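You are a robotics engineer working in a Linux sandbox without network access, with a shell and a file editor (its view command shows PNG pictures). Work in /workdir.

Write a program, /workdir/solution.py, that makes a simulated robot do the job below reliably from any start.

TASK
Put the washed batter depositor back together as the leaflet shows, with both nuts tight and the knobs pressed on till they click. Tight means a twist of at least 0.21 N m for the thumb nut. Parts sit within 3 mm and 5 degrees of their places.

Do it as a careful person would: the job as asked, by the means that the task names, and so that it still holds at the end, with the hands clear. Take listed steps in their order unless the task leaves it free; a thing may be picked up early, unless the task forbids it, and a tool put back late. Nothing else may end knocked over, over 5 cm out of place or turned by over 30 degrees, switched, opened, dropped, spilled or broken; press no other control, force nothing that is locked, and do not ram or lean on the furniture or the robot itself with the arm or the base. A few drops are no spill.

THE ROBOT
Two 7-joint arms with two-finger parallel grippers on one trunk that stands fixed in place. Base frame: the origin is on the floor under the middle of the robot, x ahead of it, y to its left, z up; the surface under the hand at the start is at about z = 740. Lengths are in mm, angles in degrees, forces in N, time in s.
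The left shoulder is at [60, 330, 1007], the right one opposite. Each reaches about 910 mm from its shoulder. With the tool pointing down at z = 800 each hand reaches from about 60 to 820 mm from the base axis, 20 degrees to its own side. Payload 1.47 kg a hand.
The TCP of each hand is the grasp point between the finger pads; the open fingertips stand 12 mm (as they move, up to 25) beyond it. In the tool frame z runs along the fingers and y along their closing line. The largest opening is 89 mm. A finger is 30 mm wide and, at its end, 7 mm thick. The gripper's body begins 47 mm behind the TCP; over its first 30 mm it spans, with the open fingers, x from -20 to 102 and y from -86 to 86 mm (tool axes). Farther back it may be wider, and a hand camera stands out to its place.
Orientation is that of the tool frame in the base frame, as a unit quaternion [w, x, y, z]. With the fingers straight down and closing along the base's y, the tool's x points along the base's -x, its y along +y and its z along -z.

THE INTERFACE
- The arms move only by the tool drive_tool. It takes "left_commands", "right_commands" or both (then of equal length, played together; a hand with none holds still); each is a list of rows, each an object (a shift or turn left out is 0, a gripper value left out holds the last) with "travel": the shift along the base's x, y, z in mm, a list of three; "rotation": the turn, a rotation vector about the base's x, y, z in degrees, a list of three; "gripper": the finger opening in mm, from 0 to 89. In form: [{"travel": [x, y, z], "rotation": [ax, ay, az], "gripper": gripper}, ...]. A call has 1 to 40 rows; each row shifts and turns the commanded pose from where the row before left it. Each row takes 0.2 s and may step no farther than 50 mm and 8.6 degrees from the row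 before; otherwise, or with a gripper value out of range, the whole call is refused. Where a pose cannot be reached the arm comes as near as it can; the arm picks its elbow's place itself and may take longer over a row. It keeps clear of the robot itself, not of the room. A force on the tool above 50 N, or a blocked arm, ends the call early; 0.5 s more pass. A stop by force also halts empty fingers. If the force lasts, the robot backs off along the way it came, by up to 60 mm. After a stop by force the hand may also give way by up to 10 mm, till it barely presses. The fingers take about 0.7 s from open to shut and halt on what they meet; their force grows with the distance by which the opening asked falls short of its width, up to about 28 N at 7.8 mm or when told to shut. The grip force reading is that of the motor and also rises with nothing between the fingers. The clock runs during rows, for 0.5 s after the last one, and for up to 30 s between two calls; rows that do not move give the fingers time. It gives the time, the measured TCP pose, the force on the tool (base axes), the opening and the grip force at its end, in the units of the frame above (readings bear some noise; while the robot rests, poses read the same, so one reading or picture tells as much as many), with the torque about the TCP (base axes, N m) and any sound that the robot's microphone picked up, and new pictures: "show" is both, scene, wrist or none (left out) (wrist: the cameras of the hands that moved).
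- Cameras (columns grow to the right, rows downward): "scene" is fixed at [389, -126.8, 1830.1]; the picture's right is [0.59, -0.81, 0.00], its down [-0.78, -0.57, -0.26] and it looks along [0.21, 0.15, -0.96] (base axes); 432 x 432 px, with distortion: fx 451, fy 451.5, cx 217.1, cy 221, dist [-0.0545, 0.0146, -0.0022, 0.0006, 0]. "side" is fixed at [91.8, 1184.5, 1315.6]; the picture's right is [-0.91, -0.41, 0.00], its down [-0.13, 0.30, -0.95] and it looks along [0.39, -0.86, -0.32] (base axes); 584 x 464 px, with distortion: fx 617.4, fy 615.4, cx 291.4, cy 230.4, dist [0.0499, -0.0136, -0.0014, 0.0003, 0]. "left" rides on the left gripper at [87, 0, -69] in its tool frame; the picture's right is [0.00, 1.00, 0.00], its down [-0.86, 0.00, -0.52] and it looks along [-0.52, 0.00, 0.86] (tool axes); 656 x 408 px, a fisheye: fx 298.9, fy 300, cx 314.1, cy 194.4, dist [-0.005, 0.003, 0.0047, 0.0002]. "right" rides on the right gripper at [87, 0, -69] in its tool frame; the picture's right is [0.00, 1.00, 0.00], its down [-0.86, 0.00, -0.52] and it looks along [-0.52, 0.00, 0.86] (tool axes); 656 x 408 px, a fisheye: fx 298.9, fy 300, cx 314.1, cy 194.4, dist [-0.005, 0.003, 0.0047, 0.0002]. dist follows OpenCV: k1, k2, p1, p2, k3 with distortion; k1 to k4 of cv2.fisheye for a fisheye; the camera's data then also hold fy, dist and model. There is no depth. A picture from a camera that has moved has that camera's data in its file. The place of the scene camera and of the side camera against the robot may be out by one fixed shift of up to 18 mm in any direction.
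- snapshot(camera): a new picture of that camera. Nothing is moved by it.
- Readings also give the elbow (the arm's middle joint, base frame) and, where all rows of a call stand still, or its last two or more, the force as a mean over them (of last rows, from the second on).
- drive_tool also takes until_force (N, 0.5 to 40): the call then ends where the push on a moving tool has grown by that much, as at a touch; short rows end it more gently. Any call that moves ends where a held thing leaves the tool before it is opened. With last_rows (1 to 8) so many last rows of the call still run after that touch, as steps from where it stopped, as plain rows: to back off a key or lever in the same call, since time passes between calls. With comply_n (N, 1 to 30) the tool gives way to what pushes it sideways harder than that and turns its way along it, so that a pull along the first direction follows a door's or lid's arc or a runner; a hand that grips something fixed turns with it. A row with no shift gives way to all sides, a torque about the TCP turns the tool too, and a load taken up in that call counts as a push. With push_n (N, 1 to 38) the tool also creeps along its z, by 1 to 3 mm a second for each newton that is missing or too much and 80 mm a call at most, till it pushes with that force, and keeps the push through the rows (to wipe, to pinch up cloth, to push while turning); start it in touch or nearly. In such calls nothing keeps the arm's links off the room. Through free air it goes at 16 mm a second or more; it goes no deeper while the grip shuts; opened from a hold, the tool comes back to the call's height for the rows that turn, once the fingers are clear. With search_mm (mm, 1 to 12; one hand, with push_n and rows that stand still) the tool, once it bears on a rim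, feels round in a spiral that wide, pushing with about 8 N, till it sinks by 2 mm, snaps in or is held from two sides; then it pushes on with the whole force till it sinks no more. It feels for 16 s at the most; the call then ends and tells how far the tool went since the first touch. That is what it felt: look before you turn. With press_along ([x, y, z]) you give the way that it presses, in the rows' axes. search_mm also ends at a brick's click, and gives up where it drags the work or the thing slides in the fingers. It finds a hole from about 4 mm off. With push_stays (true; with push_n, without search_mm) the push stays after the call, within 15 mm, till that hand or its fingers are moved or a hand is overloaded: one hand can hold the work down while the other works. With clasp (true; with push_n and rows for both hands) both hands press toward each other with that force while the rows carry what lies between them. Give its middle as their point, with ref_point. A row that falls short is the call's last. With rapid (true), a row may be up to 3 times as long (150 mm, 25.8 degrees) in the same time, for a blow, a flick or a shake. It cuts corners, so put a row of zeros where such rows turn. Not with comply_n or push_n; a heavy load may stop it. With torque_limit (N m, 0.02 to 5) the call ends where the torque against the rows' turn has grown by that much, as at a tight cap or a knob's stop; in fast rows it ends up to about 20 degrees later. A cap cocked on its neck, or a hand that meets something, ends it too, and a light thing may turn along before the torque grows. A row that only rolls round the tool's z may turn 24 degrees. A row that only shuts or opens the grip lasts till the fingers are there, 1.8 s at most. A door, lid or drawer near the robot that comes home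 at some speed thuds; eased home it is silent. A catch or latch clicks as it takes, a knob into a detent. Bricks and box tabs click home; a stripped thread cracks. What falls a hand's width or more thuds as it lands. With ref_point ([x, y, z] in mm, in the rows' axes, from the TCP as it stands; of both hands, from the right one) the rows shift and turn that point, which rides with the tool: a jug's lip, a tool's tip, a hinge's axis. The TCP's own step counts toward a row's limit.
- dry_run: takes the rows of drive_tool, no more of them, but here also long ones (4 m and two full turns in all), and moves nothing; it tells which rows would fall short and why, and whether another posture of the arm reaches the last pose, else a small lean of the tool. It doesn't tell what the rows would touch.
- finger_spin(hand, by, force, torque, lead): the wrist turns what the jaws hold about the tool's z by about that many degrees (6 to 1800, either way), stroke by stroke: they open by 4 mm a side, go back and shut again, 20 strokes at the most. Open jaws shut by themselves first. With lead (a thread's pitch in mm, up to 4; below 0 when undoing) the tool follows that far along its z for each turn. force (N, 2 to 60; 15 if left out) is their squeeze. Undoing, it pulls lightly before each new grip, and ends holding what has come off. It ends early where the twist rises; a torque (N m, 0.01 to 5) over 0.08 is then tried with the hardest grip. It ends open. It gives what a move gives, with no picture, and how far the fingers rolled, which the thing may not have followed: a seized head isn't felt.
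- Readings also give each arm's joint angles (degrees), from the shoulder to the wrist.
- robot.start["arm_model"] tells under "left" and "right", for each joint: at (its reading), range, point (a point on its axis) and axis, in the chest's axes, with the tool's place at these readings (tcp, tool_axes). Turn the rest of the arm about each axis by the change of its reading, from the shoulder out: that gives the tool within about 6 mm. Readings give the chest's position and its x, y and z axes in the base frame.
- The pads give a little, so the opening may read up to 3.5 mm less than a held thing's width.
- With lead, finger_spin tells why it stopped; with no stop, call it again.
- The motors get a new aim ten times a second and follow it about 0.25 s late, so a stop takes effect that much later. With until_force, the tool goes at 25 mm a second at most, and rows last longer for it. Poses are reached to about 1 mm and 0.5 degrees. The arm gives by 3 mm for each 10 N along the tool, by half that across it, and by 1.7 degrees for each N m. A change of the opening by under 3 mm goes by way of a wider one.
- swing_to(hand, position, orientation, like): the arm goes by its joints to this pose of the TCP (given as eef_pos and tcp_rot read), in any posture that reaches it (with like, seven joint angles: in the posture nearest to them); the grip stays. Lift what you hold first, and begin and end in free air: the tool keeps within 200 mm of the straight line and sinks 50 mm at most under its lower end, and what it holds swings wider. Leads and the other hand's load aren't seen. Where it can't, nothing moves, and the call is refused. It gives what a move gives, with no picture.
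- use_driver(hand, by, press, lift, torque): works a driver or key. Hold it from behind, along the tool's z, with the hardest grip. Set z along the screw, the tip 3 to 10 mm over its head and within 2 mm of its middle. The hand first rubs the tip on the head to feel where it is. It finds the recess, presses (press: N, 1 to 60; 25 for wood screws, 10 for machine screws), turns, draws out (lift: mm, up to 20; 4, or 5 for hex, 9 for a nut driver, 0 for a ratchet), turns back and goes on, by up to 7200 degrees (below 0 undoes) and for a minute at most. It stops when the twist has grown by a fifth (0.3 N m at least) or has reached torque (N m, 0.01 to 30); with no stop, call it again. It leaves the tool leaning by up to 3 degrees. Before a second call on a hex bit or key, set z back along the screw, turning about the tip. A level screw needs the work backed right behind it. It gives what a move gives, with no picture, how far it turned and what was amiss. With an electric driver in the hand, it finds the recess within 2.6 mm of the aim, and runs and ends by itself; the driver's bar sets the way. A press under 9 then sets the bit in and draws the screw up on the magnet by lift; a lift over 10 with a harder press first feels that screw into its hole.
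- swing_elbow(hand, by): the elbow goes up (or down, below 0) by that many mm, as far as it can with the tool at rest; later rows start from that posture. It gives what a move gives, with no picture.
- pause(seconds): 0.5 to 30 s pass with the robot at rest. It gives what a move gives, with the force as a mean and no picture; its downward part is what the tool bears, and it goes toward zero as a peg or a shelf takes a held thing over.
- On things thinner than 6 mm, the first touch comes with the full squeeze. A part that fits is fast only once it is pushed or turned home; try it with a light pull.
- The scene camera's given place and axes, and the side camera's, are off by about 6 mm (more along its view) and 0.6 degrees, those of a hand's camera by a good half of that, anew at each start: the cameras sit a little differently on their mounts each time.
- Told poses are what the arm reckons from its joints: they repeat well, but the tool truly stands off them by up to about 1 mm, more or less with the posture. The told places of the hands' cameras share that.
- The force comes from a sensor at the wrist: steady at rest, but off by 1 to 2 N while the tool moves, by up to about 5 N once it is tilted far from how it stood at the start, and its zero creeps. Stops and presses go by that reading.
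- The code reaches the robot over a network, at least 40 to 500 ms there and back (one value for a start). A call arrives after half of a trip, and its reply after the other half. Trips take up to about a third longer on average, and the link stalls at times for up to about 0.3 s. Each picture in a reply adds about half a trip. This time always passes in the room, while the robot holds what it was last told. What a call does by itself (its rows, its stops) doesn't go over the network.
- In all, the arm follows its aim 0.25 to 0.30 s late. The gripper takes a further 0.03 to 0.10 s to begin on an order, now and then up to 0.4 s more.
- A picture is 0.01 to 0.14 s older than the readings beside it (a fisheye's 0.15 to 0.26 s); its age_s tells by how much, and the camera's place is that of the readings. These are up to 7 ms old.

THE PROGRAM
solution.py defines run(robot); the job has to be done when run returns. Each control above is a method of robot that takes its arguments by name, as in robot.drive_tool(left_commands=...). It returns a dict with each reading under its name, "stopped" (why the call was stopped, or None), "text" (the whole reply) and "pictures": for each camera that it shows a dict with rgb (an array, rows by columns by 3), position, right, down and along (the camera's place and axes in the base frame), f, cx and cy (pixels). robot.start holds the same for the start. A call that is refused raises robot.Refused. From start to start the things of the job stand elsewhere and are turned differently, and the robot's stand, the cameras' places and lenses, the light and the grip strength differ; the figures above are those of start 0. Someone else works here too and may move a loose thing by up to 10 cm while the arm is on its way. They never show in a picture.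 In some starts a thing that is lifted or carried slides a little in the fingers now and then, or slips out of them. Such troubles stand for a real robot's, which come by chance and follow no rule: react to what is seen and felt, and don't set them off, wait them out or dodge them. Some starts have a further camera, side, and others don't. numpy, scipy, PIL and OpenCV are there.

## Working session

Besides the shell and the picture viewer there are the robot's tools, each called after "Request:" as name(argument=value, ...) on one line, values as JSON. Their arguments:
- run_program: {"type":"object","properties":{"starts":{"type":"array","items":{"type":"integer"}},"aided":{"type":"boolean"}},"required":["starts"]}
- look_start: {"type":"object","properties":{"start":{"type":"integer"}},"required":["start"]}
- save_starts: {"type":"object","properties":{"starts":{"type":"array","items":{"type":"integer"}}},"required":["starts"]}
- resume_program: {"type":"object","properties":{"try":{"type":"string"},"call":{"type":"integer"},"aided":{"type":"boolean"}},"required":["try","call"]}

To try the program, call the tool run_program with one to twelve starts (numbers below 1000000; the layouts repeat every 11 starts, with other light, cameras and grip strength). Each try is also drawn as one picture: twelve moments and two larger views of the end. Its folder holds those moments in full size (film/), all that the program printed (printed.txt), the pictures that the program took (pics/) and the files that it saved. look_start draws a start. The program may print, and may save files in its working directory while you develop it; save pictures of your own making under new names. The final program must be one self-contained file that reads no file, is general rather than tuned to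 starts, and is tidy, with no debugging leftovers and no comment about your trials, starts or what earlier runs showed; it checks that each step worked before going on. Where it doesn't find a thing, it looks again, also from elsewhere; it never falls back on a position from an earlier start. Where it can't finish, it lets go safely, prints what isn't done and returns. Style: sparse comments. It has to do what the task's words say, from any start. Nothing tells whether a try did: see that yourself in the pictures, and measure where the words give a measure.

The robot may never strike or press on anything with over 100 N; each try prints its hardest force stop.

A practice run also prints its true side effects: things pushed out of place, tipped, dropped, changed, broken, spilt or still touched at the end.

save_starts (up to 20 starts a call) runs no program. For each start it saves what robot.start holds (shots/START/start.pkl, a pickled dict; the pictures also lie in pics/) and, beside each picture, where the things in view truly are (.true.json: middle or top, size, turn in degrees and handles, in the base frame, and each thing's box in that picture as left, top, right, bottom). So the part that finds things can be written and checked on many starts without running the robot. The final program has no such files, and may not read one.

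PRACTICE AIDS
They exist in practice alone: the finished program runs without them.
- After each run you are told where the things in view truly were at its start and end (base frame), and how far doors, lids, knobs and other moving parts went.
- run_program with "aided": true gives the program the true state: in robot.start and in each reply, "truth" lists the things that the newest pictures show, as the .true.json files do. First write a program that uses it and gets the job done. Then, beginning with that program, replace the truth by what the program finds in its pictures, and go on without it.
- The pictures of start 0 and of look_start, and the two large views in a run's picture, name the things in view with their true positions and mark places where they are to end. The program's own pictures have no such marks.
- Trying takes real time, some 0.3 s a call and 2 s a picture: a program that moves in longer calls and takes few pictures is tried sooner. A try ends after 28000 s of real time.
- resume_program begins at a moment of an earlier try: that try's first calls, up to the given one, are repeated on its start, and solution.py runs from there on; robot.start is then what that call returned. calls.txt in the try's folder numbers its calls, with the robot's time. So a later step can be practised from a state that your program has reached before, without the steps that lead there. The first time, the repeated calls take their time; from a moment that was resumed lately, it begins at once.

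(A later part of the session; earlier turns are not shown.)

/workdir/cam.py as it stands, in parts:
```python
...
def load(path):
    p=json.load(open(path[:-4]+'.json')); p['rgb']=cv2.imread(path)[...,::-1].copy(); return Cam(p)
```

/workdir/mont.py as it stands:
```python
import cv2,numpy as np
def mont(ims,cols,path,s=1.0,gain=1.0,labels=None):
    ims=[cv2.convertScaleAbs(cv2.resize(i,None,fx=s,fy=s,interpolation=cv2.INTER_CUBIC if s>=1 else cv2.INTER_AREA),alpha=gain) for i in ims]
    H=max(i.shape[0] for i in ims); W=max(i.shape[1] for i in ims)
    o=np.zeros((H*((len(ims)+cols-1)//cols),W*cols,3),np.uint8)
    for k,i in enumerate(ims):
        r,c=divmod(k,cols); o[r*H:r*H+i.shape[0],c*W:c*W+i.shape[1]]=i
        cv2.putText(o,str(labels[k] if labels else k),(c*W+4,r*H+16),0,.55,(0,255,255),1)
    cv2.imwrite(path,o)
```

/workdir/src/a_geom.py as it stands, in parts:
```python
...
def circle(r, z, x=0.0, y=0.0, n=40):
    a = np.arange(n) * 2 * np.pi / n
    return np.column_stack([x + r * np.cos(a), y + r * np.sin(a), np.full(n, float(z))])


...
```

```bash
cd /workdir && cat src/d_room.py src/e_plan.py
```

```text
# ---------------------------------------------------------------- the room

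CORNER, CELL, CELLS = np.array([120.0, -860.0]), 2.0, (520, 860)


def disc(diameter):
    return cv2.getStructuringElement(cv2.MORPH_ELLIPSE, (2 * int(diameter / 2) + 1,) * 2)


def cell_of(points):
    ij = np.rint((np.asarray(points)[..., :2] - CORNER) / CELL).astype(int)
    return np.clip(ij[..., 0], 0, CELLS[0] - 1), np.clip(ij[..., 1], 0, CELLS[1] - 1)


def stamp(solid, T, grow=0):
    """The cells under a convex solid, and the height of its top."""
    points, mask = apply(T, solid), np.zeros(CELLS, np.uint8)
    cv2.fillConvexPoly(mask, cv2.convexHull(np.int32(np.column_stack(cell_of(points)[::-1]))), 1)
    return (cv2.dilate(mask, disc(2 * grow / CELL)) if grow else mask) > 0, points[:, 2].max()


class Part:
    def __init__(self, kind, T, score=0.0, slot=None):
        self.kind, self.shape, self.spec = kind, SHAPES[kind], SPECS[kind]
        self.T, self.score, self.slot, self.misses = T, score, slot, 0

    @property
    def at(self):
        return apply(self.T, self.shape.middle)


class Room:
    """What stands on the table. Space is free where the mat has been seen through it."""
    LEVELS = np.array([3.0, 18.0, 33.0, 48.0])

    def __init__(self, frame):
        xs, ys = (CORNER[i] + 0.5 * CELL + np.arange(0, CELLS[i], 2) * CELL for i in (0, 1))
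        self.voxels = np.stack(np.meshgrid(xs, ys, TABLE + self.LEVELS, indexing='ij'), -1).astype(np.float32)
        self.mat, self.seen = np.zeros((2,) + self.voxels.shape[:3], np.int16)
        self.frame, self.parts = frame, []

    def carve(self, view):
        uv = view.project(self.voxels)
        shown = sample(view.clear, uv) > 0
        self.seen += shown
        self.mat += shown & (sample(view.maps['mat'], uv) > 150)

    def chart(self):
        """Works out the heights of the fixtures and of what lies beyond the mat."""
        solid = np.uint8((self.mat < 2) & ((self.mat < 1) | (self.seen > 3))).repeat(2, 0).repeat(2, 1)
        foot = cv2.morphologyEx(solid[..., 0], cv2.MORPH_OPEN, disc(20))
        labels = cv2.connectedComponents(foot)[1]
        self.beyond = (labels > 0) & np.isin(labels, np.r_[labels[0], labels[-1], labels[:, 0], labels[:, -1]])
        self.fixture = foot > 0
        inside = np.nonzero((~self.beyond[70:330]).mean(0) > 0.5)[0]
        self.sides = CORNER[1] + CELL * inside[[0, -1]]
        beyond = np.uint8(self.beyond)
        near = cv2.dilate(beyond, np.ones((71, 71), np.uint8)) > 0
        low = np.float32((solid * (self.LEVELS + 12)).max(2) * (~near | (solid[..., 0] > 0)))
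        for part in self.parts:
            if part.slot is None and part.kind not in FLAT:
                low[stamp(part.shape.all_points, part.T, 3)[0]] = 0
        low[stamp(FRAME_TOPS[0], self.frame, 12)[0]] = 0
        low = cv2.morphologyEx(cv2.morphologyEx(low, cv2.MORPH_CLOSE, disc(3)), cv2.MORPH_OPEN, disc(5))
        broad = cv2.dilate(cv2.morphologyEx(beyond, cv2.MORPH_OPEN, np.ones((91, 91), np.uint8)), disc(25)) > 0
        leaning = np.minimum(12 + 2.1 * CELL * cv2.distanceTransform(beyond, cv2.DIST_L2, 5), 280)
        self.ground = np.where(self.beyond, np.where(broad, leaning, 240), low)
        self.ground[:, :inside[0]] = self.ground[:, inside[-1]:] = 330
        self.ground[:70] = 0

    def heights(self, without=None):
        """The height of the top of things over each cell."""
        H = np.float32(self.ground + TABLE)
        if without is not None and without.slot is None:
            grow = 45 if without.kind in FLAT else 8
            H[stamp(without.shape.all_points, without.T, grow)[0] & ~(self.beyond | self.fixture & (grow < 45))] = TABLE
        solids = [(s, self.frame) for s in FRAME_EDGES.solids]
        for solid, T in solids + [(s, p.T) for p in self.parts if p is not without for s in p.shape.bulk]:
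            mask, top = stamp(solid, T)
            H[mask] = np.maximum(H[mask], top)
        return H

    def hidden(self, point, eye):
        """Whether the depositor stands between the eye and a point."""
        top = max([SHELF] + [p.spec.seat + p.shape.height for p in self.parts if p.slot is not None])
        line = apply(np.linalg.inv(self.frame), np.linspace(point, eye, 80))
        return ((abs(line[:, 0]) < 31) & (abs(line[:, 1]) < 139) & (line[:, 2] < top + 3)).any()

    def loose(self, kind=None):
        return [p for p in self.parts if p.slot is None and kind in (None, p.kind)]

    def fitted(self, kind):
        return [p for p in self.parts if p.slot is not None and p.kind == kind]

    def missing(self, kind):
        return len(SPECS[kind].slots) - len(self.fitted(kind)) - len(self.loose(kind))

    def notice(self, view, level, zone=ZONE, odd=()):
        """Brings the list of loose round parts up to date. Kinds in odd are also sought lying."""
        for part in self.loose():
            probes = apply(part.T, part.shape.middle + 0.85 * (part.shape.points[::3] - part.shape.middle))
            plain = part.kind not in FLAT and view.pixel(part.at) < 1.7 and view.shows(probes).mean() > 0.7
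            if plain and view.has(part.shape.colour, probes).mean() < 0.12 and view.has('mat', probes).mean() > 0.6:
                self.parts.remove(part)
        found = []
        for kind, shape in SHAPES.items():
            if kind in FLAT or len(self.fitted(kind)) == len(SPECS[kind].slots):
                continue
            rests = [(0, 0)] + [(lean, b) for lean in LEANS[kind] * (kind in odd) for b in range(0, 360, 15 if lean < 180 else 360)]
            for lean, bearing in rests:
                for score, T in search(view, shape, shape.resting(level, lean, bearing), zone, 0.42 if lean else 0.5):
                    at = apply(T, shape.middle)
                    if self.hidden(at, view.eye) or self.fixture[cell_of(at)] and (shape.colour == 'white' or self.beyond[cell_of(at)]):
                        continue
                    T, match = fit(shape, T, [view], loose_moves(T), stiff=0.1 if lean else 0.02)
                    score += match - 0.1 * view.pixel(at) - (0.15 if lean else 0)
                    if score > 1.1:
                        found.append(Part(kind, T, score))
        for part in sorted(found, key=lambda p: p.score):
            same = [p for p in self.loose() if p.shape.colour == part.shape.colour
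                    and np.linalg.norm((p.at - part.at)[:2]) < (22 if p.kind != part.kind or part.kind == 'knob' else 27)]
            best = max(same, key=lambda p: p.score, default=None)
            if best is None:
                self.parts.append(part)
            elif part.score > best.score:
                best.__init__(part.kind, part.T, part.score)


LEANS = {'nozzle': [60], 'ring': [], 'barrel': [85], 'nut': [90], 'piston': [96], 'knob': [90]}


def loose_moves(T):
    """The ways in which the pose of a round part on the table is open."""
    if not 30 < lean_of(T) < 150:
        return SLIDE
    return np.vstack([SLIDE_AND_TURN, np.r_[0, 0, 0, unit(np.cross(UP, T[:3, 2]))]])


# ---------------------------------------------------------------- planning

Plan = namedtuple('Plan', 'cost arm part pick opening place slot')
BEARINGS = np.arange(-180.0, 180.0, 7.5)
TILTS = (0, 6, 12, 18, 24, 30, 36, 42)
LIFT = 95.0


def hand_points(opening, step=3.5):
    fingers, body = gripper_boxes(opening)
    return (np.vstack([skin(box, step if i % 4 < 2 else 2 * step) for i, box in enumerate(fingers)]),
            np.vstack([skin(box, 3.2 * step) for box in body]))


def sunk(heights, tools, points):
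    """For each tool pose, how deep the points lie under the tops of things."""
    world = np.einsum('nij,pj->npi', tools[:, :3, :3], points) + tools[:, None, :3, 3]
    return (heights[cell_of(world)] - world[..., 2]).max(1)


def grown(heights, by):
    return cv2.dilate(heights, disc(2 * by / CELL))


class Space:
    """Rates how crowded the hand would be."""

    def __init__(self, heights):
        self.maps = [grown(heights, by) for by in (0, 2, 4, 8, 14)]

    def crowding(self, tools, opening):
        fingers, body = hand_points(opening)
        cost = np.zeros(len(tools))
        for points, lower, prices in ((fingers, 0, (100, 6, 2, 0.6, 0.2)), (body, 4, (100, 100, 20, 3, 0.6))):
            open_ = np.arange(len(tools))
            for heights, price in list(zip(self.maps, prices))[::-1]:
                open_ = open_[sunk(heights, tools[open_], points) > -lower] if len(open_) else open_
                cost[open_] += price
        return cost


def strain(arm, other, tools, rise):
    """Rates tool poses, and the same poses higher up, for the arm's reach and the room for its elbow."""
    cost, psi = np.zeros(len(tools)), np.degrees(np.arctan2(tools[:, 0, 1], -tools[:, 1, 1]))
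    for T in (tools, raised(tools, rise)):
        far, bearing, wrist, elbow = arm.reaches(T)
        roll = abs(wrap(psi - bearing))
        bend = np.degrees(np.arccos((unit(wrist - elbow) * T[:, :3, 2]).sum(1)))
        near = np.linalg.norm((T[:, :3, 3] - other.rest[:3, 3])[:, :2], axis=1)
        cost += np.maximum(far - 615, 0) / 25 + np.maximum(roll - 110, 0) / 50 + np.maximum(30 - bend, 0) / 20
        cost[(far > 641) | (far < 290) | (roll > 152) | (arm.sign * elbow[:, 1] > arm.elbow_limit + 15) | (near < 240)] = np.inf
    return cost


def rated(space, arm, other, tools, opening, rise):
    cost = strain(arm, other, tools, rise)
    able = np.isfinite(cost)
    if able.any():
        cost[able] += space.crowding(tools[able], opening)
    return cost


def grasps(part, tilt):
    """The tool poses that grip a part where it is, at this tilt to its axis."""
    T, turns = part.T.copy(), (0.0, 180.0)
    if part.kind not in FLAT and lean_of(T) < 12:
        T = pose(apply(T, UP * part.spec.grip) - UP * part.spec.grip)
        turns = BEARINGS
    elif part.kind not in FLAT:
        across = unit(np.cross(UP, T[:3, 2]))
        T[:3, :2] = np.column_stack([np.cross(across, T[:3, 2]), across])
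    return np.array([T @ pose(turn=spin(UP * a)) @ hold(part.kind, tilt) for a in turns])


def tilts_for(part):
    if part.kind in FLAT or lean_of(part.T) < 12:
        return TILTS + (-6, -12)
    return np.arange(12.0, 80.0, 6.0)


def seat_of(arm, kind, slot):
    return arm.frame @ pose((0, slot, SPECS[kind].seat))


def plans(room, arms, parts, slots, only=None):
    """Ways to bring one of the parts to one of the slots, or else to a free spot on the way, cheapest first."""
    kind, spec, out = parts[0].kind, parts[0].spec, []
    for part in parts:
        space = Space(room.heights(without=part))
        for arm, other in (arms, arms[::-1]):
            for tilt in tilts_for(part) if only in (None, arm) else ():
                tools, best = grasps(part, tilt), None
                for gap, price in ((11, 0.0), (6, 0.8)):
                    cost = rated(space, arm, other, tools, spec.width + gap, LIFT) + price
                    cost += 0.3 * np.linalg.norm(tools[:, :3, :3] - arm.tool[:3, :3], axis=(1, 2))
                    cost[tools[:, 2, 2] > -0.55] = np.inf
                    if best is None or cost.min() < best[0]:
                        best = cost.min(), tools[cost.argmin()], spec.width + gap
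                    if best[0] < 2:
                        break
                if best[0] > 60:
                    continue
                base = best[0] + abs(tilt) / 15 + (tilt < 0) + 0.5 * arm.parked + 4 * part.misses + 5 * max(0, 1.4 - part.score)
                for slot in slots if abs(tilt) <= spec.tilt else ():
                    cost, place = placing(space, arm, other, kind, seat_of(arm, kind, slot), tilt)
                    out.append(Plan(base + cost, arm, part, best[1], best[2], place, slot))
                if kind not in FLAT:
                    out.append(Plan(base + (16 if kind == 'nozzle' else 7), arm, part, best[1], best[2], None, None))
    return sorted((p for p in out if p.cost < 90), key=lambda p: p.cost)


def placing(space, arm, other, kind, seat, tilt):
    """The cheapest tool pose that sets a part, held at this tilt, on a seat."""
    spec = SPECS[kind]
    tools = grasps(Part(kind, seat), tilt)
    cost = rated(space, arm, other, raised(tools, spec.entry * (kind == 'ring')), spec.width + 7, spec.entry + 30)
    if kind == 'nut' and seat[2, 3] > TABLE + SHELF:
        cost += abs(wrap(BEARINGS + tool_angles(tools[0])[0] - BEARINGS[0] - arm.reaches(tools)[1] - 100)) / 10
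    return cost.min(), tools[cost.argmin()]
```

```bash
cd /workdir && cat src/f_job.py
```

```text
# ---------------------------------------------------------------- the job

class Job:
    def __init__(self, robot):
        self.robot, self.last = robot, robot.start
        self.arms = (Arm(self, 'right'), Arm(self, 'left'))
        self.room, self.views, self.load = None, [], None

    def other(self, arm):
        return self.arms[arm is self.arms[0]]

    # ---- getting about

    def route(self, arm, goal):
        """The corners of a way to the goal that keeps the hand and its load above everything."""
        start, points = arm.tool, np.vstack(hand_points(arm.opening, 8))
        if self.load:
            points = np.vstack([points, apply(self.load[1], self.load[0].shape.all_points)])
        heights = self.room.heights(without=self.load and self.load[0])
        wide, close = grown(heights, 22), grown(heights, 6)
        ends = max(sunk(close, np.array([start, goal]), points).max(), -5)
        low = min(start[2, 3], goal[2, 3])
        for top in low + np.arange(0, 330, 22.0):
            for pull in (0, 40, 90, 150):
                corners = []
                for T in (start, goal):
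                    up = raised(T, max(top - T[2, 3], 0))
                    inward = unit((arm.shoulder - T[:3, 3]) * [1, 1, 0])
                    corners.append(pose(inward * pull * (arm.reaches(up)[0] > 600)) @ up)
                keys = [start, *corners, goal]
                cross = np.array(arm.sweep(corners, 20))
                if sunk(wide, cross, points).max() > -16:
                    break
                whole = np.array(arm.sweep(keys, 20))
                if arm.reaches(whole)[0].max() < 645 and sunk(close, whole, points).max() <= ends + 2:
                    return keys
        raise Trouble('no clear way')

    def travel(self, arm, goal):
        self.park(self.other(arm))
        start = arm.tool
        if np.linalg.norm((goal - start)[:2, 3]) < 8 and np.linalg.norm((goal - start)[:3, :3]) < 0.1:
            return self.glide(arm, [start, goal])
        keys = self.route(arm, goal)
        self.glide(arm, keys[:2])
        poses, swung = arm.sweep([arm.tool, keys[2]]), False
        while poses:
            joints, n = arm.reading('joint angles'), 0
            for T in poses:
                joints, pivots = arm.solve(joints, T)
                if joints is None or arm.strained(joints) or arm.sign * pivots[3, 1] > arm.elbow_limit + 8:
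                    break
                if n > 1 and not -30 < arm.swivel(pivots) < 50:
                    break
                n += 1
            if n == 0 and swung:
                raise Trouble('the arm cannot go that way')
            if n and arm.run(poses[:n]):
                raise Trouble(self.last['stopped'])
            poses, swung = poses[n:], n == 0
            swivel = arm.swivel(arm.forward(arm.reading('joint angles'))[1])
            if poses or not -12 < swivel < 32:
                arm.swing(30 if swung and swivel > 4 else 10)
        self.glide(arm, [arm.tool, goal])

    def glide(self, arm, keys):
        if np.abs(keys[0] - keys[-1]).max() > 1.5 and arm.run(arm.sweep(keys)):
            raise Trouble(self.last['stopped'])

    def park(self, arm):
        if not arm.parked and self.busy is arm:
            self.busy = None
            self.travel(arm, arm.rest)
            arm.parked = True
        self.busy = self.other(arm)

    # ---- looking round

    def look(self, arm):
        view = arm.look()
        self.room.carve(view)
        return view

    def find_frame(self, views):
        found = []
        for view in views:
            for yaw in (0, -6, 6, -12, 12):
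                for _, T in search(view, FRAME, FRAME.resting(TABLE + 6.9, 0, yaw), (440, 860, -400, 400), 0.45)[:3]:
                    found.append(fit(FRAME_EDGES, T, views, SLIDE_AND_TURN, (12, 8, 5, 4)))
        T, match = max(found, key=lambda f: f[1], default=(None, 0))
        log('frame', [(round(m, 2), T[:2, 3]) for T, m in sorted(found, key=lambda f: -f[1])[:5]])
        return T if match > 0.4 else None

    def rechart(self, frame):
        self.room = Room(frame)
        for view in self.views:
            self.room.carve(view)
        self.room.chart()
        for arm, edge in zip(self.arms, self.room.sides):
            arm.elbow_limit = max(arm.sign * self.robot.start[arm.side + '_elbow'][1], arm.sign * edge - 135)

    def free_spot(self, near, able):
        """The place on the mat, near a point, with the most room round it among those that pass the test."""
        room = cv2.distanceTransform(np.uint8(self.room.heights(without=self.load and self.load[0]) < TABLE + 1), cv2.DIST_L2, 5) * CELL
        spots = block(np.arange(380, 640, 15.0), np.arange(-420, 421, 15.0), [0.0])
        worth = np.minimum(room[cell_of(spots)], 110) - 0.12 * np.linalg.norm(spots[:, :2] - near, axis=1)
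        for spot in spots[np.argsort(-worth)][:400]:
            if room[cell_of(spot)] > 40 and able(spot):
                return spot
        raise Trouble('no free spot')

    def set_up(self, arm):
        """Finds how the arm's camera sits, and where the frame and the table are for this arm."""
        s, (x, y) = arm.sign, self.room.frame[:2, 3]
        own = s * np.clip(s * y, -30, 400)
        arm.grip(89)
        frame_views = []
        for at, psi, tilt in (((x - 135, own + s * 50, 1000), -s * 150, 0), ((x - 110, own + s * 40, 985), -s * 100, 10),
                              ((x - 45, own + s * 40, 980), -s * 45, 30), ((x - 25, own, 965), 0, 31),
                              ((x - 60, own + s * 20, 950), s * 80, 0), ((x + 10, y + s * 330, 1000), 0, 31)):
            self.travel(arm, pose(at, tool_axes(psi, tilt)))
            frame_views.append(self.look(arm))
        self.room.chart()

        def over(spot, height, tilt=0):
            return pose(spot + UP * (TABLE + height), tool_axes(arm.reaches(pose(spot + UP * 800, tool_axes(0, 0)))[1], tilt))

        spot = self.free_spot((560, y + s * 120), lambda p: strain(arm, self.other(arm), over(p, 30)[None], 180)[0] < 0.5)
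        self.travel(arm, over(spot, 190))
        finger_views = []
        for opening in (89, 60, 30):
            arm.grip(opening)
            finger_views.append(self.look(arm))
        self.glide(arm, [arm.tool, over(spot, 40)])
        level = self.touch(arm, 24) - fingertip(arm.width)
        log('level', level)
        arm.shift(UP * 130)
        start = self.room.frame.copy()
        start[2, 3] = level
        arm.fix, arm.frame, agree = calibrate(start, frame_views[:5], finger_views)
        log('cal', arm.fix[:3, 3], arm.frame[:3, 3], turn_of(arm.frame[:3, :3])[2], agree)
        for view in [self.views[self.arms.index(arm)], frame_views[5]]:
            view.mount(arm.fix)
            view.mask_hand()
        self.views += frame_views + finger_views[:1]

    def touch(self, arm, far, force=3.0):
        """Lowers the tool till it touches, and gives its height there."""
        if not arm.shift(-UP * far, 1.2, until_force=force):
            raise Trouble('nothing to touch')
        return arm.tool[2, 3]

    def survey(self):
        self.views = [View(self.last['pictures'][arm.side], arm.width) for arm in self.arms]
        frame = self.find_frame(self.views)
        self.rechart(frame)
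        self.busy = self.arms[1]
        for arm in self.arms:
            self.set_up(arm)
        self.rechart(self.arms[0].frame)
        for view in self.views:
            self.room.notice(view, self.level)
        self.room.chart()

    @property
    def level(self):
        return np.mean([arm.frame[2, 3] for arm in self.arms])

    def seek(self, kind):
        """Looks for parts of a kind that are still missing."""
        for view in sorted(self.views, key=lambda v: v.eye[2]):
            if self.room.missing(kind) <= 0:
                break
            if kind in FLAT:
                self.notice_flat(kind, view)
            else:
                self.room.notice(view, self.level, odd=[kind])
        self.room.chart()

    def notice_flat(self, kind, view):
        shape, found = SHAPES[kind], []
        for yaw in range(0, 180, 6):
            for score, T in search(view, shape, shape.resting(self.level + REST_TOP, 0, yaw), ZONE, 0.42)[:2]:
                if not self.room.hidden(T[:3, 3], view.eye):
                    T, match = fit(shape, T, [view], SLIDE_AND_TURN, (7, 4, 2, 1))
                    found.append(Part(kind, T, score + match))
        log('flat', [(round(p.score, 2), p.at, turn_of(p.T[:3, :3])[2].round(1)) for p in sorted(found, key=lambda p: -p.score)[:4]])
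        best = max(found, key=lambda p: p.score, default=None)
        if best and best.score > (1.3 if kind == 'plate' else 1.0):
            self.room.parts.append(best)

    # ---- taking and setting down

    def choose(self, parts, slots, only=None):
        for plan in plans(self.room, self.arms, parts, slots, only)[:40]:
            arm = plan.arm
            if plan.slot is None:
                plan = self.by_way_of_table(plan)
            if plan and arm.can([arm.tool, raised(plan.pick, LIFT), plan.pick, raised(plan.pick, LIFT),
                                 raised(plan.place, plan.part.spec.entry + 30), plan.place]):
                log('plan', plan.part.kind, plan.part.at, lean_of(plan.part.T), arm.side, plan.cost, np.array(tool_angles(plan.pick)), plan.opening, plan.slot, np.array(tool_angles(plan.place)))
                return plan
        raise Trouble('no way to take it')

    def by_way_of_table(self, plan):
        arm, part = plan.arm, plan.part
        tilt = tool_angles(np.linalg.inv(self.upright(part, plan.pick)) @ plan.pick)[1]
        space = Space(self.room.heights(without=part))

        def option(spot):
            return placing(space, arm, self.other(arm), part.kind, pose(spot + UP * arm.frame[2, 3]), tilt)

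        try:
            spot = self.free_spot((520, 0), lambda p: abs(p[1]) < 130 and np.linalg.norm(p[:2] - part.at[:2]) > 30 and option(p)[0] < 3)
        except Trouble:
            return None
        return plan._replace(place=option(spot)[1])

    @staticmethod
    def upright(part, tool):
        """The part's pose once the pads have centred and squared it."""
        H = np.linalg.inv(tool) @ part.T
        grip, axis = apply(H, UP * part.spec.grip) * [1, 0, 1], unit(H[:3, 2] * [1, 0, 1])
        if part.kind in FLAT:
            x = np.array([0, np.sign(H[1, 0]), 0.0])
        else:
            x = np.cross([0, -1.0, 0], axis)
        return tool @ pose(grip - axis * part.spec.grip, np.column_stack([x, np.cross(axis, x), axis]))

    def sight(self, arm, part, views):
        """Measures a loose part's pose."""
        shape = part.shape.face if lean_of(part.T) < 12 else part.shape
        if part.kind in FLAT:
            T = part.T.copy()
            T[2, 3] = arm.frame[2, 3] + REST_TOP
            T, match = fit(shape, T, views, SLIDE_AND_TURN, (6, 3, 1.5, 0.7))
            log('  sight', len(views), T[:3, 3], match)
            return T, match
        T = part.T.copy()
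        if lean_of(T) < 12 and T[2, 3] < self.level + 2.5:
            T = pose((*(apply(T, shape.middle)[:2]), arm.frame[2, 3]))
        T, match = fit(shape, T, views, loose_moves(T), (6, 3, 1.5, 0.7))
        across = unit(np.cross(UP + [0.01, 0, 0], T[:3, 2]))
        moves = np.vstack([np.eye(6)[:3], np.r_[0, 0, 0, across], np.r_[0, 0, 0, np.cross(across, T[:3, 2])]])
        free, better = fit(shape, T, views, moves, (3, 1.5, 0.7), stiff=0.3)
        log('  sight', len(views), T[:3, 3], match, 'free', free[:3, 3], lean_of(free), better)
        if lean_of(T) > 12 or better > match + 0.2 and part.kind == 'nozzle':
            return free, better
        return T, match

    def take(self, plan, slots):
        arm, part = plan.arm, plan.part
        arm.grip(min(89, plan.opening + 30))
        self.travel(arm, raised(plan.pick, LIFT))
        first = self.look(arm)
        x, y = part.at[:2]
        part.score = min(part.score, 1.3)
        self.room.notice(first, arm.frame[2, 3], (x - 150, x + 150, y - 150, y + 150))
        T, match = self.sight(arm, part, [first])
        if match < 0.45 or part not in self.room.parts:
            raise Trouble('it is not where it was')
        part.T, part.score = T, 1 + match
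        self.room.chart()
        plan = self.choose([part], slots, arm)
        tips = apply(plan.pick, [0, 0, fingertip(plan.opening)])[2] - 15 * abs(plan.pick[2, 0])
        hover = apply(part.T, part.shape.all_points)[:, 2].max() + 12 - tips
        if np.linalg.norm((plan.pick - arm.tool)[:3, :3]) > 0.1:
            self.travel(arm, raised(plan.pick, LIFT))
        arm.grip(plan.opening)
        self.glide(arm, [arm.tool, raised(plan.pick, hover)])
        second = arm.look()
        T, match = self.sight(arm, part, [first, second])
        if match < 0.45 or fit(part.shape.face, T, [second], reaches=(1,))[1] < 0.35:
            raise Trouble('it has moved')
        before, part.T = part.at, T
        pick = pose(part.at - before) @ plan.pick
        if part.kind in FLAT:
            pick = pose(part.at, spin(UP * turn_of(T[:3, :3] @ self.upright(part, pick)[:3, :3].T)[2])) @ pose(-part.at) @ pick
        arm.settle(raised(pick, hover), 0.6)
        if arm.shift(-UP * (hover - 3.5), 5, until_force=5):
            raise Trouble('the fingers met something')
        if part.kind == 'ring':
            self.touch(arm, 10)
            pick[2, 3] = arm.tool[2, 3] + 2.2
        arm.settle(pick, 0.5)
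        arm.grip(part.spec.width - (3 if part.kind == 'ring' else 9))
        view = arm.look()
        log('  grip', part.kind, arm.width, arm.reading('grasp_force'), arm.reading('wrist_force'))
        if not -5 < arm.width - part.spec.width < 2:
            raise Trouble('the grip missed')
        H = np.linalg.inv(view.tool) @ self.upright(part, view.tool)
        self.load = (part, H)
        self.seen = self.in_hand(view, H)[0]
        if arm.shift(UP * 30, 8):
            raise Trouble(self.last['stopped'])
        return plan

    def in_hand(self, view, H):
        """Measures the load's pose in the tool frame."""
        R = view.tool[:3, :3]
        moves = np.array([np.r_[R[:, 0], 0, 0, 0], np.r_[R[:, 2], 0, 0, 0], np.r_[0, 0, 0, R[:, 1]], np.r_[R[:, 1], 0, 0, 0] * 0.3])
        T, match = fit(self.load[0].shape.face, view.tool @ H, [view], moves, (4, 2, 1, 0.5), stiff=1.0)
        seen = np.linalg.inv(view.tool) @ T
        log('  in hand', apply(seen, self.load[0].shape.middle) - apply(H, self.load[0].shape.middle), turn_of(seen[:3, :3] @ H[:3, :3].T)[1], match)
        return seen, match

    def bring(self, plan):
        """Carries the load to just above its place. Gives the tool's pose with the load in place."""
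        arm, (part, H) = plan.arm, self.load
        seat = self.upright_under(plan)
        self.travel(arm, raised(seat @ np.linalg.inv(H), part.spec.entry + 18))
        view = arm.look()
        seen, match = self.in_hand(view, self.seen)
        if np.linalg.norm(apply(seen, part.shape.all_points) - apply(self.seen, part.shape.all_points), axis=1).max() > 2.5 and match > 0.5:
            log('  SLID')
            H = seen @ np.linalg.inv(self.seen) @ H
            self.load, self.seen = (part, H), seen
        return seat @ np.linalg.inv(H)

    def upright_under(self, plan):
        """The load's pose in its place, turned so that the tool comes as planned."""
        arm, (part, H) = plan.arm, self.load
        planned = plan.place @ H
        if part.kind in FLAT:
            seat = seat_of(arm, part.kind, plan.slot)
            return seat @ pose(turn=spin(UP * 180 * (seat[:3, 0] @ planned[:3, 0] < 0)))
        at = (*planned[:2, 3], arm.frame[2, 3]) if plan.slot is None else seat_of(arm, part.kind, plan.slot)[:3, 3]
        return pose(at, spin(UP * np.degrees(np.arctan2(planned[1, 0], planned[0, 0]))))

    def release(self, arm, T, slot):
        part = self.load[0]
        arm.grip(part.spec.width + 7)
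        self.load, part.T, part.slot = None, T, slot
        arm.shift(UP * 45, 15)

    def lower(self, arm, goal, entry, force=6.0):
        """Lowers the load into its place. Gives how far above it the tool came to rest."""
        self.glide(arm, [arm.tool, raised(goal, entry + 3)])
        arm.settle(raised(goal, entry + 3))
        arm.shift(-UP * (entry + 8), 1.5, until_force=force)
        log('  lowered', (arm.tool - goal)[:3, 3], arm.reading('wrist_force'))
        if (arm.tool - goal)[2, 3] > 3:
            arm.drive([{}], push_n=10, search_mm=4, press_along=[0, 0, -1])
            log('  searched', (arm.tool - goal)[:3, 3], arm.reading('wrist_force'))
        return (arm.tool - goal)[2, 3]

    def screw(self, arm, goal):
        self.lower(arm, raised(goal, 8), 9, 4)
        arm.drive([dict(rotation=[0, 0, -15])] * 12, push_n=4, press_along=[0, 0, -1])
        log('  turned', (arm.tool - goal)[:3, 3], arm.reading('torque'), arm.reading('joint angles'))
        arm.shift(UP * 4, 0.7, until_force=3)
        log('  pulled', (arm.tool - goal)[:3, 3], arm.reading('torque'))
        for _ in range(6):
            self.last = self.robot.finger_spin(hand=arm.side, by=1800, lead=1.25, torque=0.3)
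            log('  spun', (arm.tool - goal)[:3, 3], self.last['stopped'])
            if self.last['stopped']:
                break

    def fit_one(self, kind):
        slots = [s for s in SPECS[kind].slots if s not in [p.slot for p in self.room.fitted(kind)]]
        self.seek(kind)
        plan = self.take(self.choose(self.room.loose(kind), slots), slots)
        arm, part = plan.arm, plan.part
        goal = self.bring(plan)
        T = goal @ self.load[1]
        if plan.slot is None:
            self.lower(arm, goal, 0, 3)
        elif kind == 'ring':
            self.lower(arm, raised(goal, 13), 0, 3)
        elif kind == 'nut':
            self.screw(arm, goal)
        elif kind == 'knob':
            self.lower(arm, goal, part.spec.entry + 3)
            for force in (12, 20, 30):
                if 'snap' in self.last['text']:
                    break
                arm.shift(-UP * 15, 1.0, until_force=force)
                log('  pressed', (arm.tool - goal)[:3, 3], arm.reading('wrist_force'))
        else:
            self.lower(arm, goal, part.spec.entry)
        self.release(arm, T, plan.slot)
        view = arm.look()
        seen, match = fit(part.shape.face, T, [view], np.eye(6)[:3])
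        log('  check', (seen - T)[:3, 3], match)

    def assemble(self):
        for kind, spec in SPECS.items():
            while len(self.room.fitted(kind)) < len(spec.slots):
                checkpoint(self, kind)
                try:
                    self.fit_one(kind)
                except Trouble as trouble:
                    log('TROUBLE', trouble)
                    self.troubles = getattr(self, 'troubles', 0) + 1
                    arm = self.busy
                    if self.load or self.troubles > 3:
                        arm.look()
                        raise
                    arm.shift(UP * 70)
                    x, y = arm.tool[:2, 3]
                    self.room.notice(self.look(arm), arm.frame[2, 3], (x - 150, x + 150, y - 150, y + 150))
```

```bash
cd /workdir && ls && ls runs | tr '\n' ' ' && cat lib.py u1.py u3.py L C && ls shots/0 shots/0/pics && cat shots/0/pics/*scene*.true.json | head -c 2500
```

```text
C
L
ba.pkl
ba.py
ba2.py
ba3.py
build.sh
cam.py
dev.py
e1.py
e2.py
ik.py
lib.py
lib0.py
m.py
mont.py
ortho.py
pics
runs
shots
solution.py
src
start0
sw.py
t1.py
t2.py
t3.py
t4.py
t5.py
t6.py
t7.py
t8.py
t9.py
u1.py
u10.py
u2.py
u3.py
u4.py
u5.py
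u6.py
u7.py
u8.py
u9.py
up.py
v
vert.py
x_hand.py
002_start0 003_start0 004_start0 005_start3 006_start0 006_start1 006_start3 006_start7 007_start0 007_start1 007_start3 007_start6 007_start7 008_start12 008_start14 008_start16 008_start20 009_start2 009_start7 010_start2 011_start2 012_start2 013_start2 014_start2 015_start2 016_start0 016_start1 016_start3 016_start4 016_start5 016_start6 017_start1 import glob
exec('\n'.join(open(f).read() for f in sorted(glob.glob('/workdir/src/[a-y]_*.py'))))
import pickle,time,sys
def log(*a): print(*a)
def checkpoint(*a): pass
from mont import mont
np.set_printoptions(precision=2,suppress=True,linewidth=170)
def bgr(v,gain=130): return np.uint8(np.clip(v.image[...,::-1]*gain,0,255))
def draw(im,v,shape,T,col=(0,255,255),s=1,n=120):
    P,N=shape.outline(T,v.eye,n)
    for p in v.project(P): cv2.circle(im,tuple(np.int32(np.round((p+.5)*s-.5))),0 if s<2 else 1,col,-1)
def classes(v):
    o=np.zeros(v.image.shape)
    for k,c in dict(red=(0,0,255),yellow=(0,255,255),teal=(0,200,0),white=(255,255,255),dark=(160,0,160),mat=(120,60,0)).items(): o+=v.maps[k][...,None]/255*c
    return np.uint8(np.clip(o,0,255)*(.4+.6*v.clear[...,None]))
def records(run):
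    f=open(f'/workdir/runs/{run}/rec.pkl','rb'); out=[]
    while True:
        try: n,kw,r=pickle.load(f)
        except EOFError: return out
        out.append((n,kw,r))
def decoded(r):
    if not isinstance(r,dict): return r
    r=dict(r); r['pictures']={c:dict(p,rgb=cv2.imdecode(p['rgb'],1)) for c,p in r['pictures'].items()}; return r
def views(run,side=None,fix={}):
    out=[]
    for i,(n,kw,r) in enumerate(records(run)):
        if isinstance(r,dict):
            for c in r['pictures']:
                if c in('left','right') and side in(None,c):
                    v=View(decoded(r)['pictures'][c],r[c+'_width'],fix.get(c,np.eye(4))); v.side=c; v.call=i; v.r=r; out.append(v)
    return out
from lib import *
import gzip
def state(run,n=None):
    fs=sorted(glob.glob(f'/workdir/runs/{run}/state_*.pkl'),key=lambda f:int(f.split('_')[-1][:-4]))
    return pickle.load(gzip.open(fs[0] if n is None else f'/workdir/runs/{run}/state_{n}.pkl'))
def fixes(run):
    a=state(run)[0]; return {d['side']:d['fix'] for d in a},{d['side']:d['frame'] for d in a}
def crop(v,at,r=90,s=3,gain=130,shapes=()):
    im=cv2.resize(bgr(v,gain),None,fx=s,fy=s,interpolation=cv2.INTER_CUBIC)
    for sh,T in shapes: draw(im,v,sh,T,s=s)
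    c=np.int32(v.project(np.array(at,float))*s); im=cv2.copyMakeBorder(im,*[r*s]*4,cv2.BORDER_CONSTANT)
    c=np.clip(c,0,[im.shape[1]-2*r*s,im.shape[0]-2*r*s])
    return im[c[1]:c[1]+2*r*s,c[0]:c[0]+2*r*s]
if __name__=='__main__':
    run='009_start2'; fx,F=fixes(run); V={v.call:v for v in views(run,None,fx)}
    print(sorted(V))
    N=SHAPES['nozzle'];R=SHAPES['ring']
    a=pose((662.52,471.45,740.04)); b=pose((781.87,89,740.04)); c=F['left']@pose((0,0,38)); r=pose((578.95,-42.26,740.04)); rs=F['left']@pose((0,0,69))
    ims=[crop(V[k],apply(T,sh.middle),70,3,130,[(sh,T)]) for k,sh,T in((52,N,a),(55,N,a),(80,N,b),(83,N,b),(77,N,c),(147,R,r),(150,R,r),(155,R,r),(170,R,rs))]
    mont(ims,3,'v/a.png')
from u1 import *
run=sys.argv[1]; calls=[int(a) for a in sys.argv[2:]]
V=views(run); n0=int(open(f'runs/{run}/log.txt').readline().split()[0])
V=[v for v in V if v.call>0]
print([v.call+n0 for v in V])
if calls: V=[v for v in V if v.call+n0 in calls]
mont([bgr(v) for v in V],2,'v/a.png',labels=[v.call+n0 for v in V])
#!/bin/bash
# L run [n]: brief log
r=$(ls -d runs/$1* | tail -1)
grep -v "^[0-9]*     \|^  \|flat \[\|^$" $r/log.txt | cut -c1-170 | tail -${2:-60}
#!/bin/bash
# C run from to: all lines for calls from..to
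r=$(ls -d runs/$1* | tail -1)
awk -v a=$2 -v b=${3:-99999} '$1+0>=a && $1+0<=b' $r/log.txt | sed -e 's/the force on the tool changed by as much as was asked; the commanded pose now lies on the row.s line, as far along as the tool got/TOUCH/g' -e 's/\["stopped in row[^"]*TOUCH"\]//' | cut -c1-330
shots/0:
pics
start.pkl

shots/0/pics:
000_left.json
000_left.png
000_left.true.json
000_right.json
000_right.png
000_right.true.json
000_scene.json
000_scene.png
000_scene.true.json
000_side.json
000_side.png
000_side.true.json
{"time_s": 0.0, "things": [{"name": "nozzle", "centre": [584.0, -50.0, 757.0], "size": [46.0, 46.0, 44.0], "yaw": 10.0, "tilt": 59, "foot_top_z": [719.0, 794.0], "box": [235, 255, 255, 276]}, {"name": "seal ring", "centre": [436.0, 208.0, 743.0], "size": [37.0, 37.0, 6.0], "yaw": -164.0, "tilt": 0, "foot_top_z": [740.0, 746.0], "box": [116, 244, 131, 259]}, {"name": "barrel", "centre": [502.0, 320.0, 772.0], "size": [46.0, 46.0, 64.0], "yaw": 96.0, "tilt": 0, "foot_top_z": [740.0, 804.0], "box": [92, 190, 113, 213]}, {"name": "piston", "centre": [505.0, 390.0, 792.0], "size": [31.0, 31.0, 105.0], "yaw": -132.0, "tilt": 0, "foot_top_z": [740.0, 845.0], "box": [72, 174, 92, 195]}, {"name": "nozzle", "centre": [537.0, 155.0, 762.0], "size": [46.0, 46.0, 44.0], "yaw": 76.0, "tilt": 0, "foot_top_z": [740.0, 784.0], "box": [154, 218, 173, 238]}, {"name": "seal ring", "centre": [446.0, -207.0, 743.0], "size": [37.0, 37.0, 6.0], "yaw": 72.0, "tilt": 0, "foot_top_z": [740.0, 746.0], "box": [257, 341, 272, 358]}, {"name": "barrel", "centre": [655.0, 441.0, 772.0], "size": [46.0, 46.0, 64.0], "yaw": 47.0, "tilt": 0, "foot_top_z": [740.0, 804.0], "box": [94, 119, 115, 143]}, {"name": "piston", "centre": [612.0, 361.0, 792.0], "size": [31.0, 31.0, 105.0], "yaw": 122.0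, "tilt": 0, "foot_top_z": [740.0, 845.0], "box": [111, 147, 127, 170]}, {"name": "nozzle", "centre": [598.0, 49.0, 762.0], "size": [46.0, 46.0, 44.0], "yaw": 139.0, "tilt": 0, "foot_top_z": [740.0, 784.0], "box": [204, 223, 224, 243]}, {"name": "seal ring", "centre": [589.0, -5.0, 743.0], "size": [37.0, 37.0, 6.0], "yaw": 10.0, "tilt": 0, "foot_top_z": [740.0, 746.0], "box": [222, 244, 237, 259]}, {"name": "barrel", "centre": [736.0, 363.0, 772.0], "size": [46.0, 46.0, 64.0], "yaw": -138.0, "tilt": 0, "foot_top_z": [740.0, 804.0], "box": [138, 112, 157, 136]}, {"name": "piston", "centre": [770.0, 143.0, 792.0], "size": [31.0, 31.0, 105.0], "yaw": 53.0, "tilt": 0, "foot_top_z": [740.0, 845.0], "box": [217, 146, 230, 170]}, {"name": "clamp plate", "centre": [678.0, -242.0, 760.0], "size": [276.0, 54.0, 8.0], "yaw": 0.0, "tilt": 0, "foot_top_z": [756.0, 764.0], "box": [290, 226, 371, 331]}, {"name": "push bar", "centre": [680.0, -315.0, 760.0], "size": [160.0, 24.0, 8.0], "yaw": 6.0, "tilt": 0, "foot_top_z": [756.0, 764.0], "box": [339, 263, 377, 327]}, {"name": "knob", "centre": [504.0, -138.0, 750.0], "size": [24.0, 24.0, 21.0], "yaw": 168.0, "tilt": 0, "foot_top_z": [740.0, 761.0], "box": [249, 306, 259, 
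```

View /workdir/start0/pics/000_scene.png

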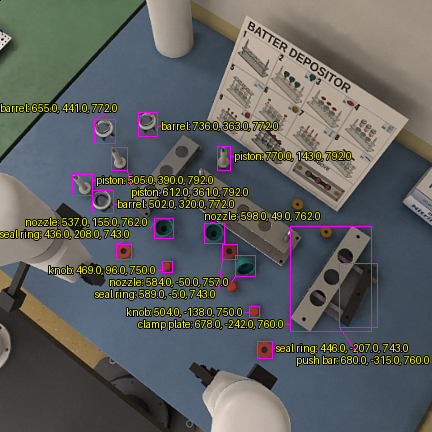

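View /workdir/start0/pics/000_side.png

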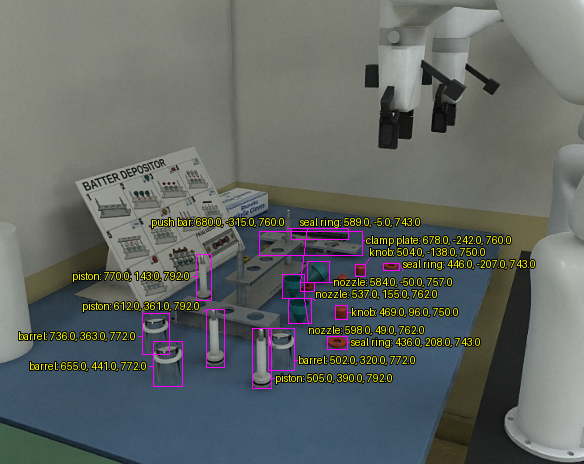

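```bash
cd /workdir && cat > w1.py <<'E'
import json,glob,numpy as np,cv2
from mont import mont
def truth(s):
    T={}
    for f in glob.glob(f'shots/{s}/pics/*.true.json'):
        for t in json.load(open(f))['things']:
            T[(t['name'],tuple(t.get('centre') or t.get('top')))]=t
    return list(T.values())
if __name__=='__main__':
    ims=[]
    for s in range(11):
        im=np.full((340,620,3),255,np.uint8)
        def P(x,y): return (int((700-y)/2.2),int((1020-x)/2.2))
        names={}
        for t in truth(s):
            c=t.get('centre') or t.get('top'); n=t['name']; names[n]=names.get(n,0)+1
            col={'nozzle':(120,140,0),'seal ring':(0,0,255),'barrel':(255,120,0),'piston':(120,120,120),'knob':(160,0,200),'thumb nut':(0,200,230)}.get(n)
            if col: cv2.circle(im,P(*c[:2]),int(t['size'][0]/4.4),col,-1 if not t.get('tilt') else 2)
            else:
                a=np.radians(t['yaw']); u=np.array([np.cos(a),np.sin(a)]); v=np.array([-u[1],u[0]])
                q=[P(*(np.array(c[:2])+i*u*t['size'][0]/2+j*v*t['size'][1]/2)) for i,j in((1,1),(1,-1),(-1,-1),(-1,1))]
                cv2.polylines(im,[np.int32(q)],True,(0,0,0),1)
        for sy in(330,-330): cv2.circle(im,P(60,sy),int(708/2.2),(200,200,200),1)
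        print(s,names); ims.append(im)
    mont(ims,3,'v/a.png',labels=list(range(11)))
E
python3 w1.py; cat mont.py; tail -3 runs/016_start*/log.txt | cut -c1-200; sed -n 1,30p runs/016_start4/printed.txt | cut -c1-300; ls runs/016_start4
```

```text
0 {'nozzle': 3, 'seal ring': 3, 'barrel': 3, 'piston': 3, 'clamp plate': 1, 'push bar': 1, 'knob': 2}
1 {'nozzle': 3, 'seal ring': 3, 'barrel': 3, 'piston': 3, 'clamp plate': 1, 'push bar': 1, 'knob': 2}
2 {'nozzle': 3, 'seal ring': 3, 'barrel': 3, 'piston': 3, 'clamp plate': 1, 'push bar': 1, 'knob': 2}
3 {'nozzle': 3, 'seal ring': 3, 'barrel': 3, 'piston': 3, 'clamp plate': 1, 'push bar': 1, 'knob': 2}
4 {'nozzle': 3, 'seal ring': 3, 'barrel': 3, 'piston': 3, 'clamp plate': 1, 'push bar': 1, 'knob': 2}
5 {'nozzle': 3, 'seal ring': 3, 'barrel': 3, 'piston': 3, 'clamp plate': 1, 'push bar': 1, 'knob': 2}
6 {'nozzle': 3, 'seal ring': 3, 'barrel': 3, 'piston': 3, 'clamp plate': 1, 'push bar': 1, 'knob': 2}
7 {'nozzle': 3, 'seal ring': 3, 'barrel': 3, 'piston': 3, 'clamp plate': 1, 'push bar': 1, 'knob': 2}
8 {'nozzle': 3, 'seal ring': 3, 'barrel': 3, 'piston': 3, 'clamp plate': 1, 'push bar': 1, 'knob': 2}
9 {'nozzle': 3, 'seal ring': 3, 'barrel': 3, 'piston': 3, 'clamp plate': 1, 'push bar': 1, 'knob': 2}
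10 {'nozzle': 3, 'seal ring': 3, 'barrel': 3, 'piston': 3, 'clamp plate': 1, 'push bar': 1, 'knob': 2}
import cv2,numpy as np
def mont(ims,cols,path,s=1.0,gain=1.0,labels=None):
    ims=[cv2.convertScaleAbs(cv2.resize(i,None,fx=s,fy=s,interpolation=cv2.INTER_CUBIC if s>=1 else cv2.INTER_AREA),alpha=gain) for i in ims]
    H=max(i.shape[0] for i in ims); W=max(i.shape[1] for i in ims)
    o=np.zeros((H*((len(ims)+cols-1)//cols),W*cols,3),np.uint8)
    for k,i in enumerate(ims):
        r,c=divmod(k,cols); o[r*H:r*H+i.shape[0],c*W:c*W+i.shape[1]]=i
        cv2.putText(o,str(labels[k] if labels else k),(c*W+4,r*H+16),0,.55,(0,255,255),1)
    cv2.imwrite(path,o)
ind)
    ~~~~~~~~~~~~^^^^^^
  File "solution.py", line 1262, in fit_one
    goal = self.bring(plan)
  File "solution.py", line 1209, in bring
    self.travel(arm, raised(seat @ np.linalg.inv(H), part.spec.entry + 18))
    ~~~~~~~~~~~^^^^^^^^^^^^^^^^^^^^^^^^^^^^^^^^^^^^^^^^^^^^^^^^^^^^^^^^^^^^
  File "solution.py", line 943, in travel
    self.glide(arm, keys[:2])
    ~~~~~~~~~~^^^^^^^^^^^^^^^
  File "solution.py", line 966, in glide
    raise Trouble(self.last['stopped'])
<run_path>.Trouble: stopped in row 6 (left hand): the held thing left the tool; the commanded pose is now the measured one

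calls.txt
film
film.png
log.txt
pics
printed.txt
rec.pkl
solution.py
state_108.pkl
state_140.pkl
state_175.pkl
state_202.pkl
state_234.pkl
state_267.pkl
state_49.pkl
state_77.pkl
views_49.pkltail: option used in invalid context -- 3
```

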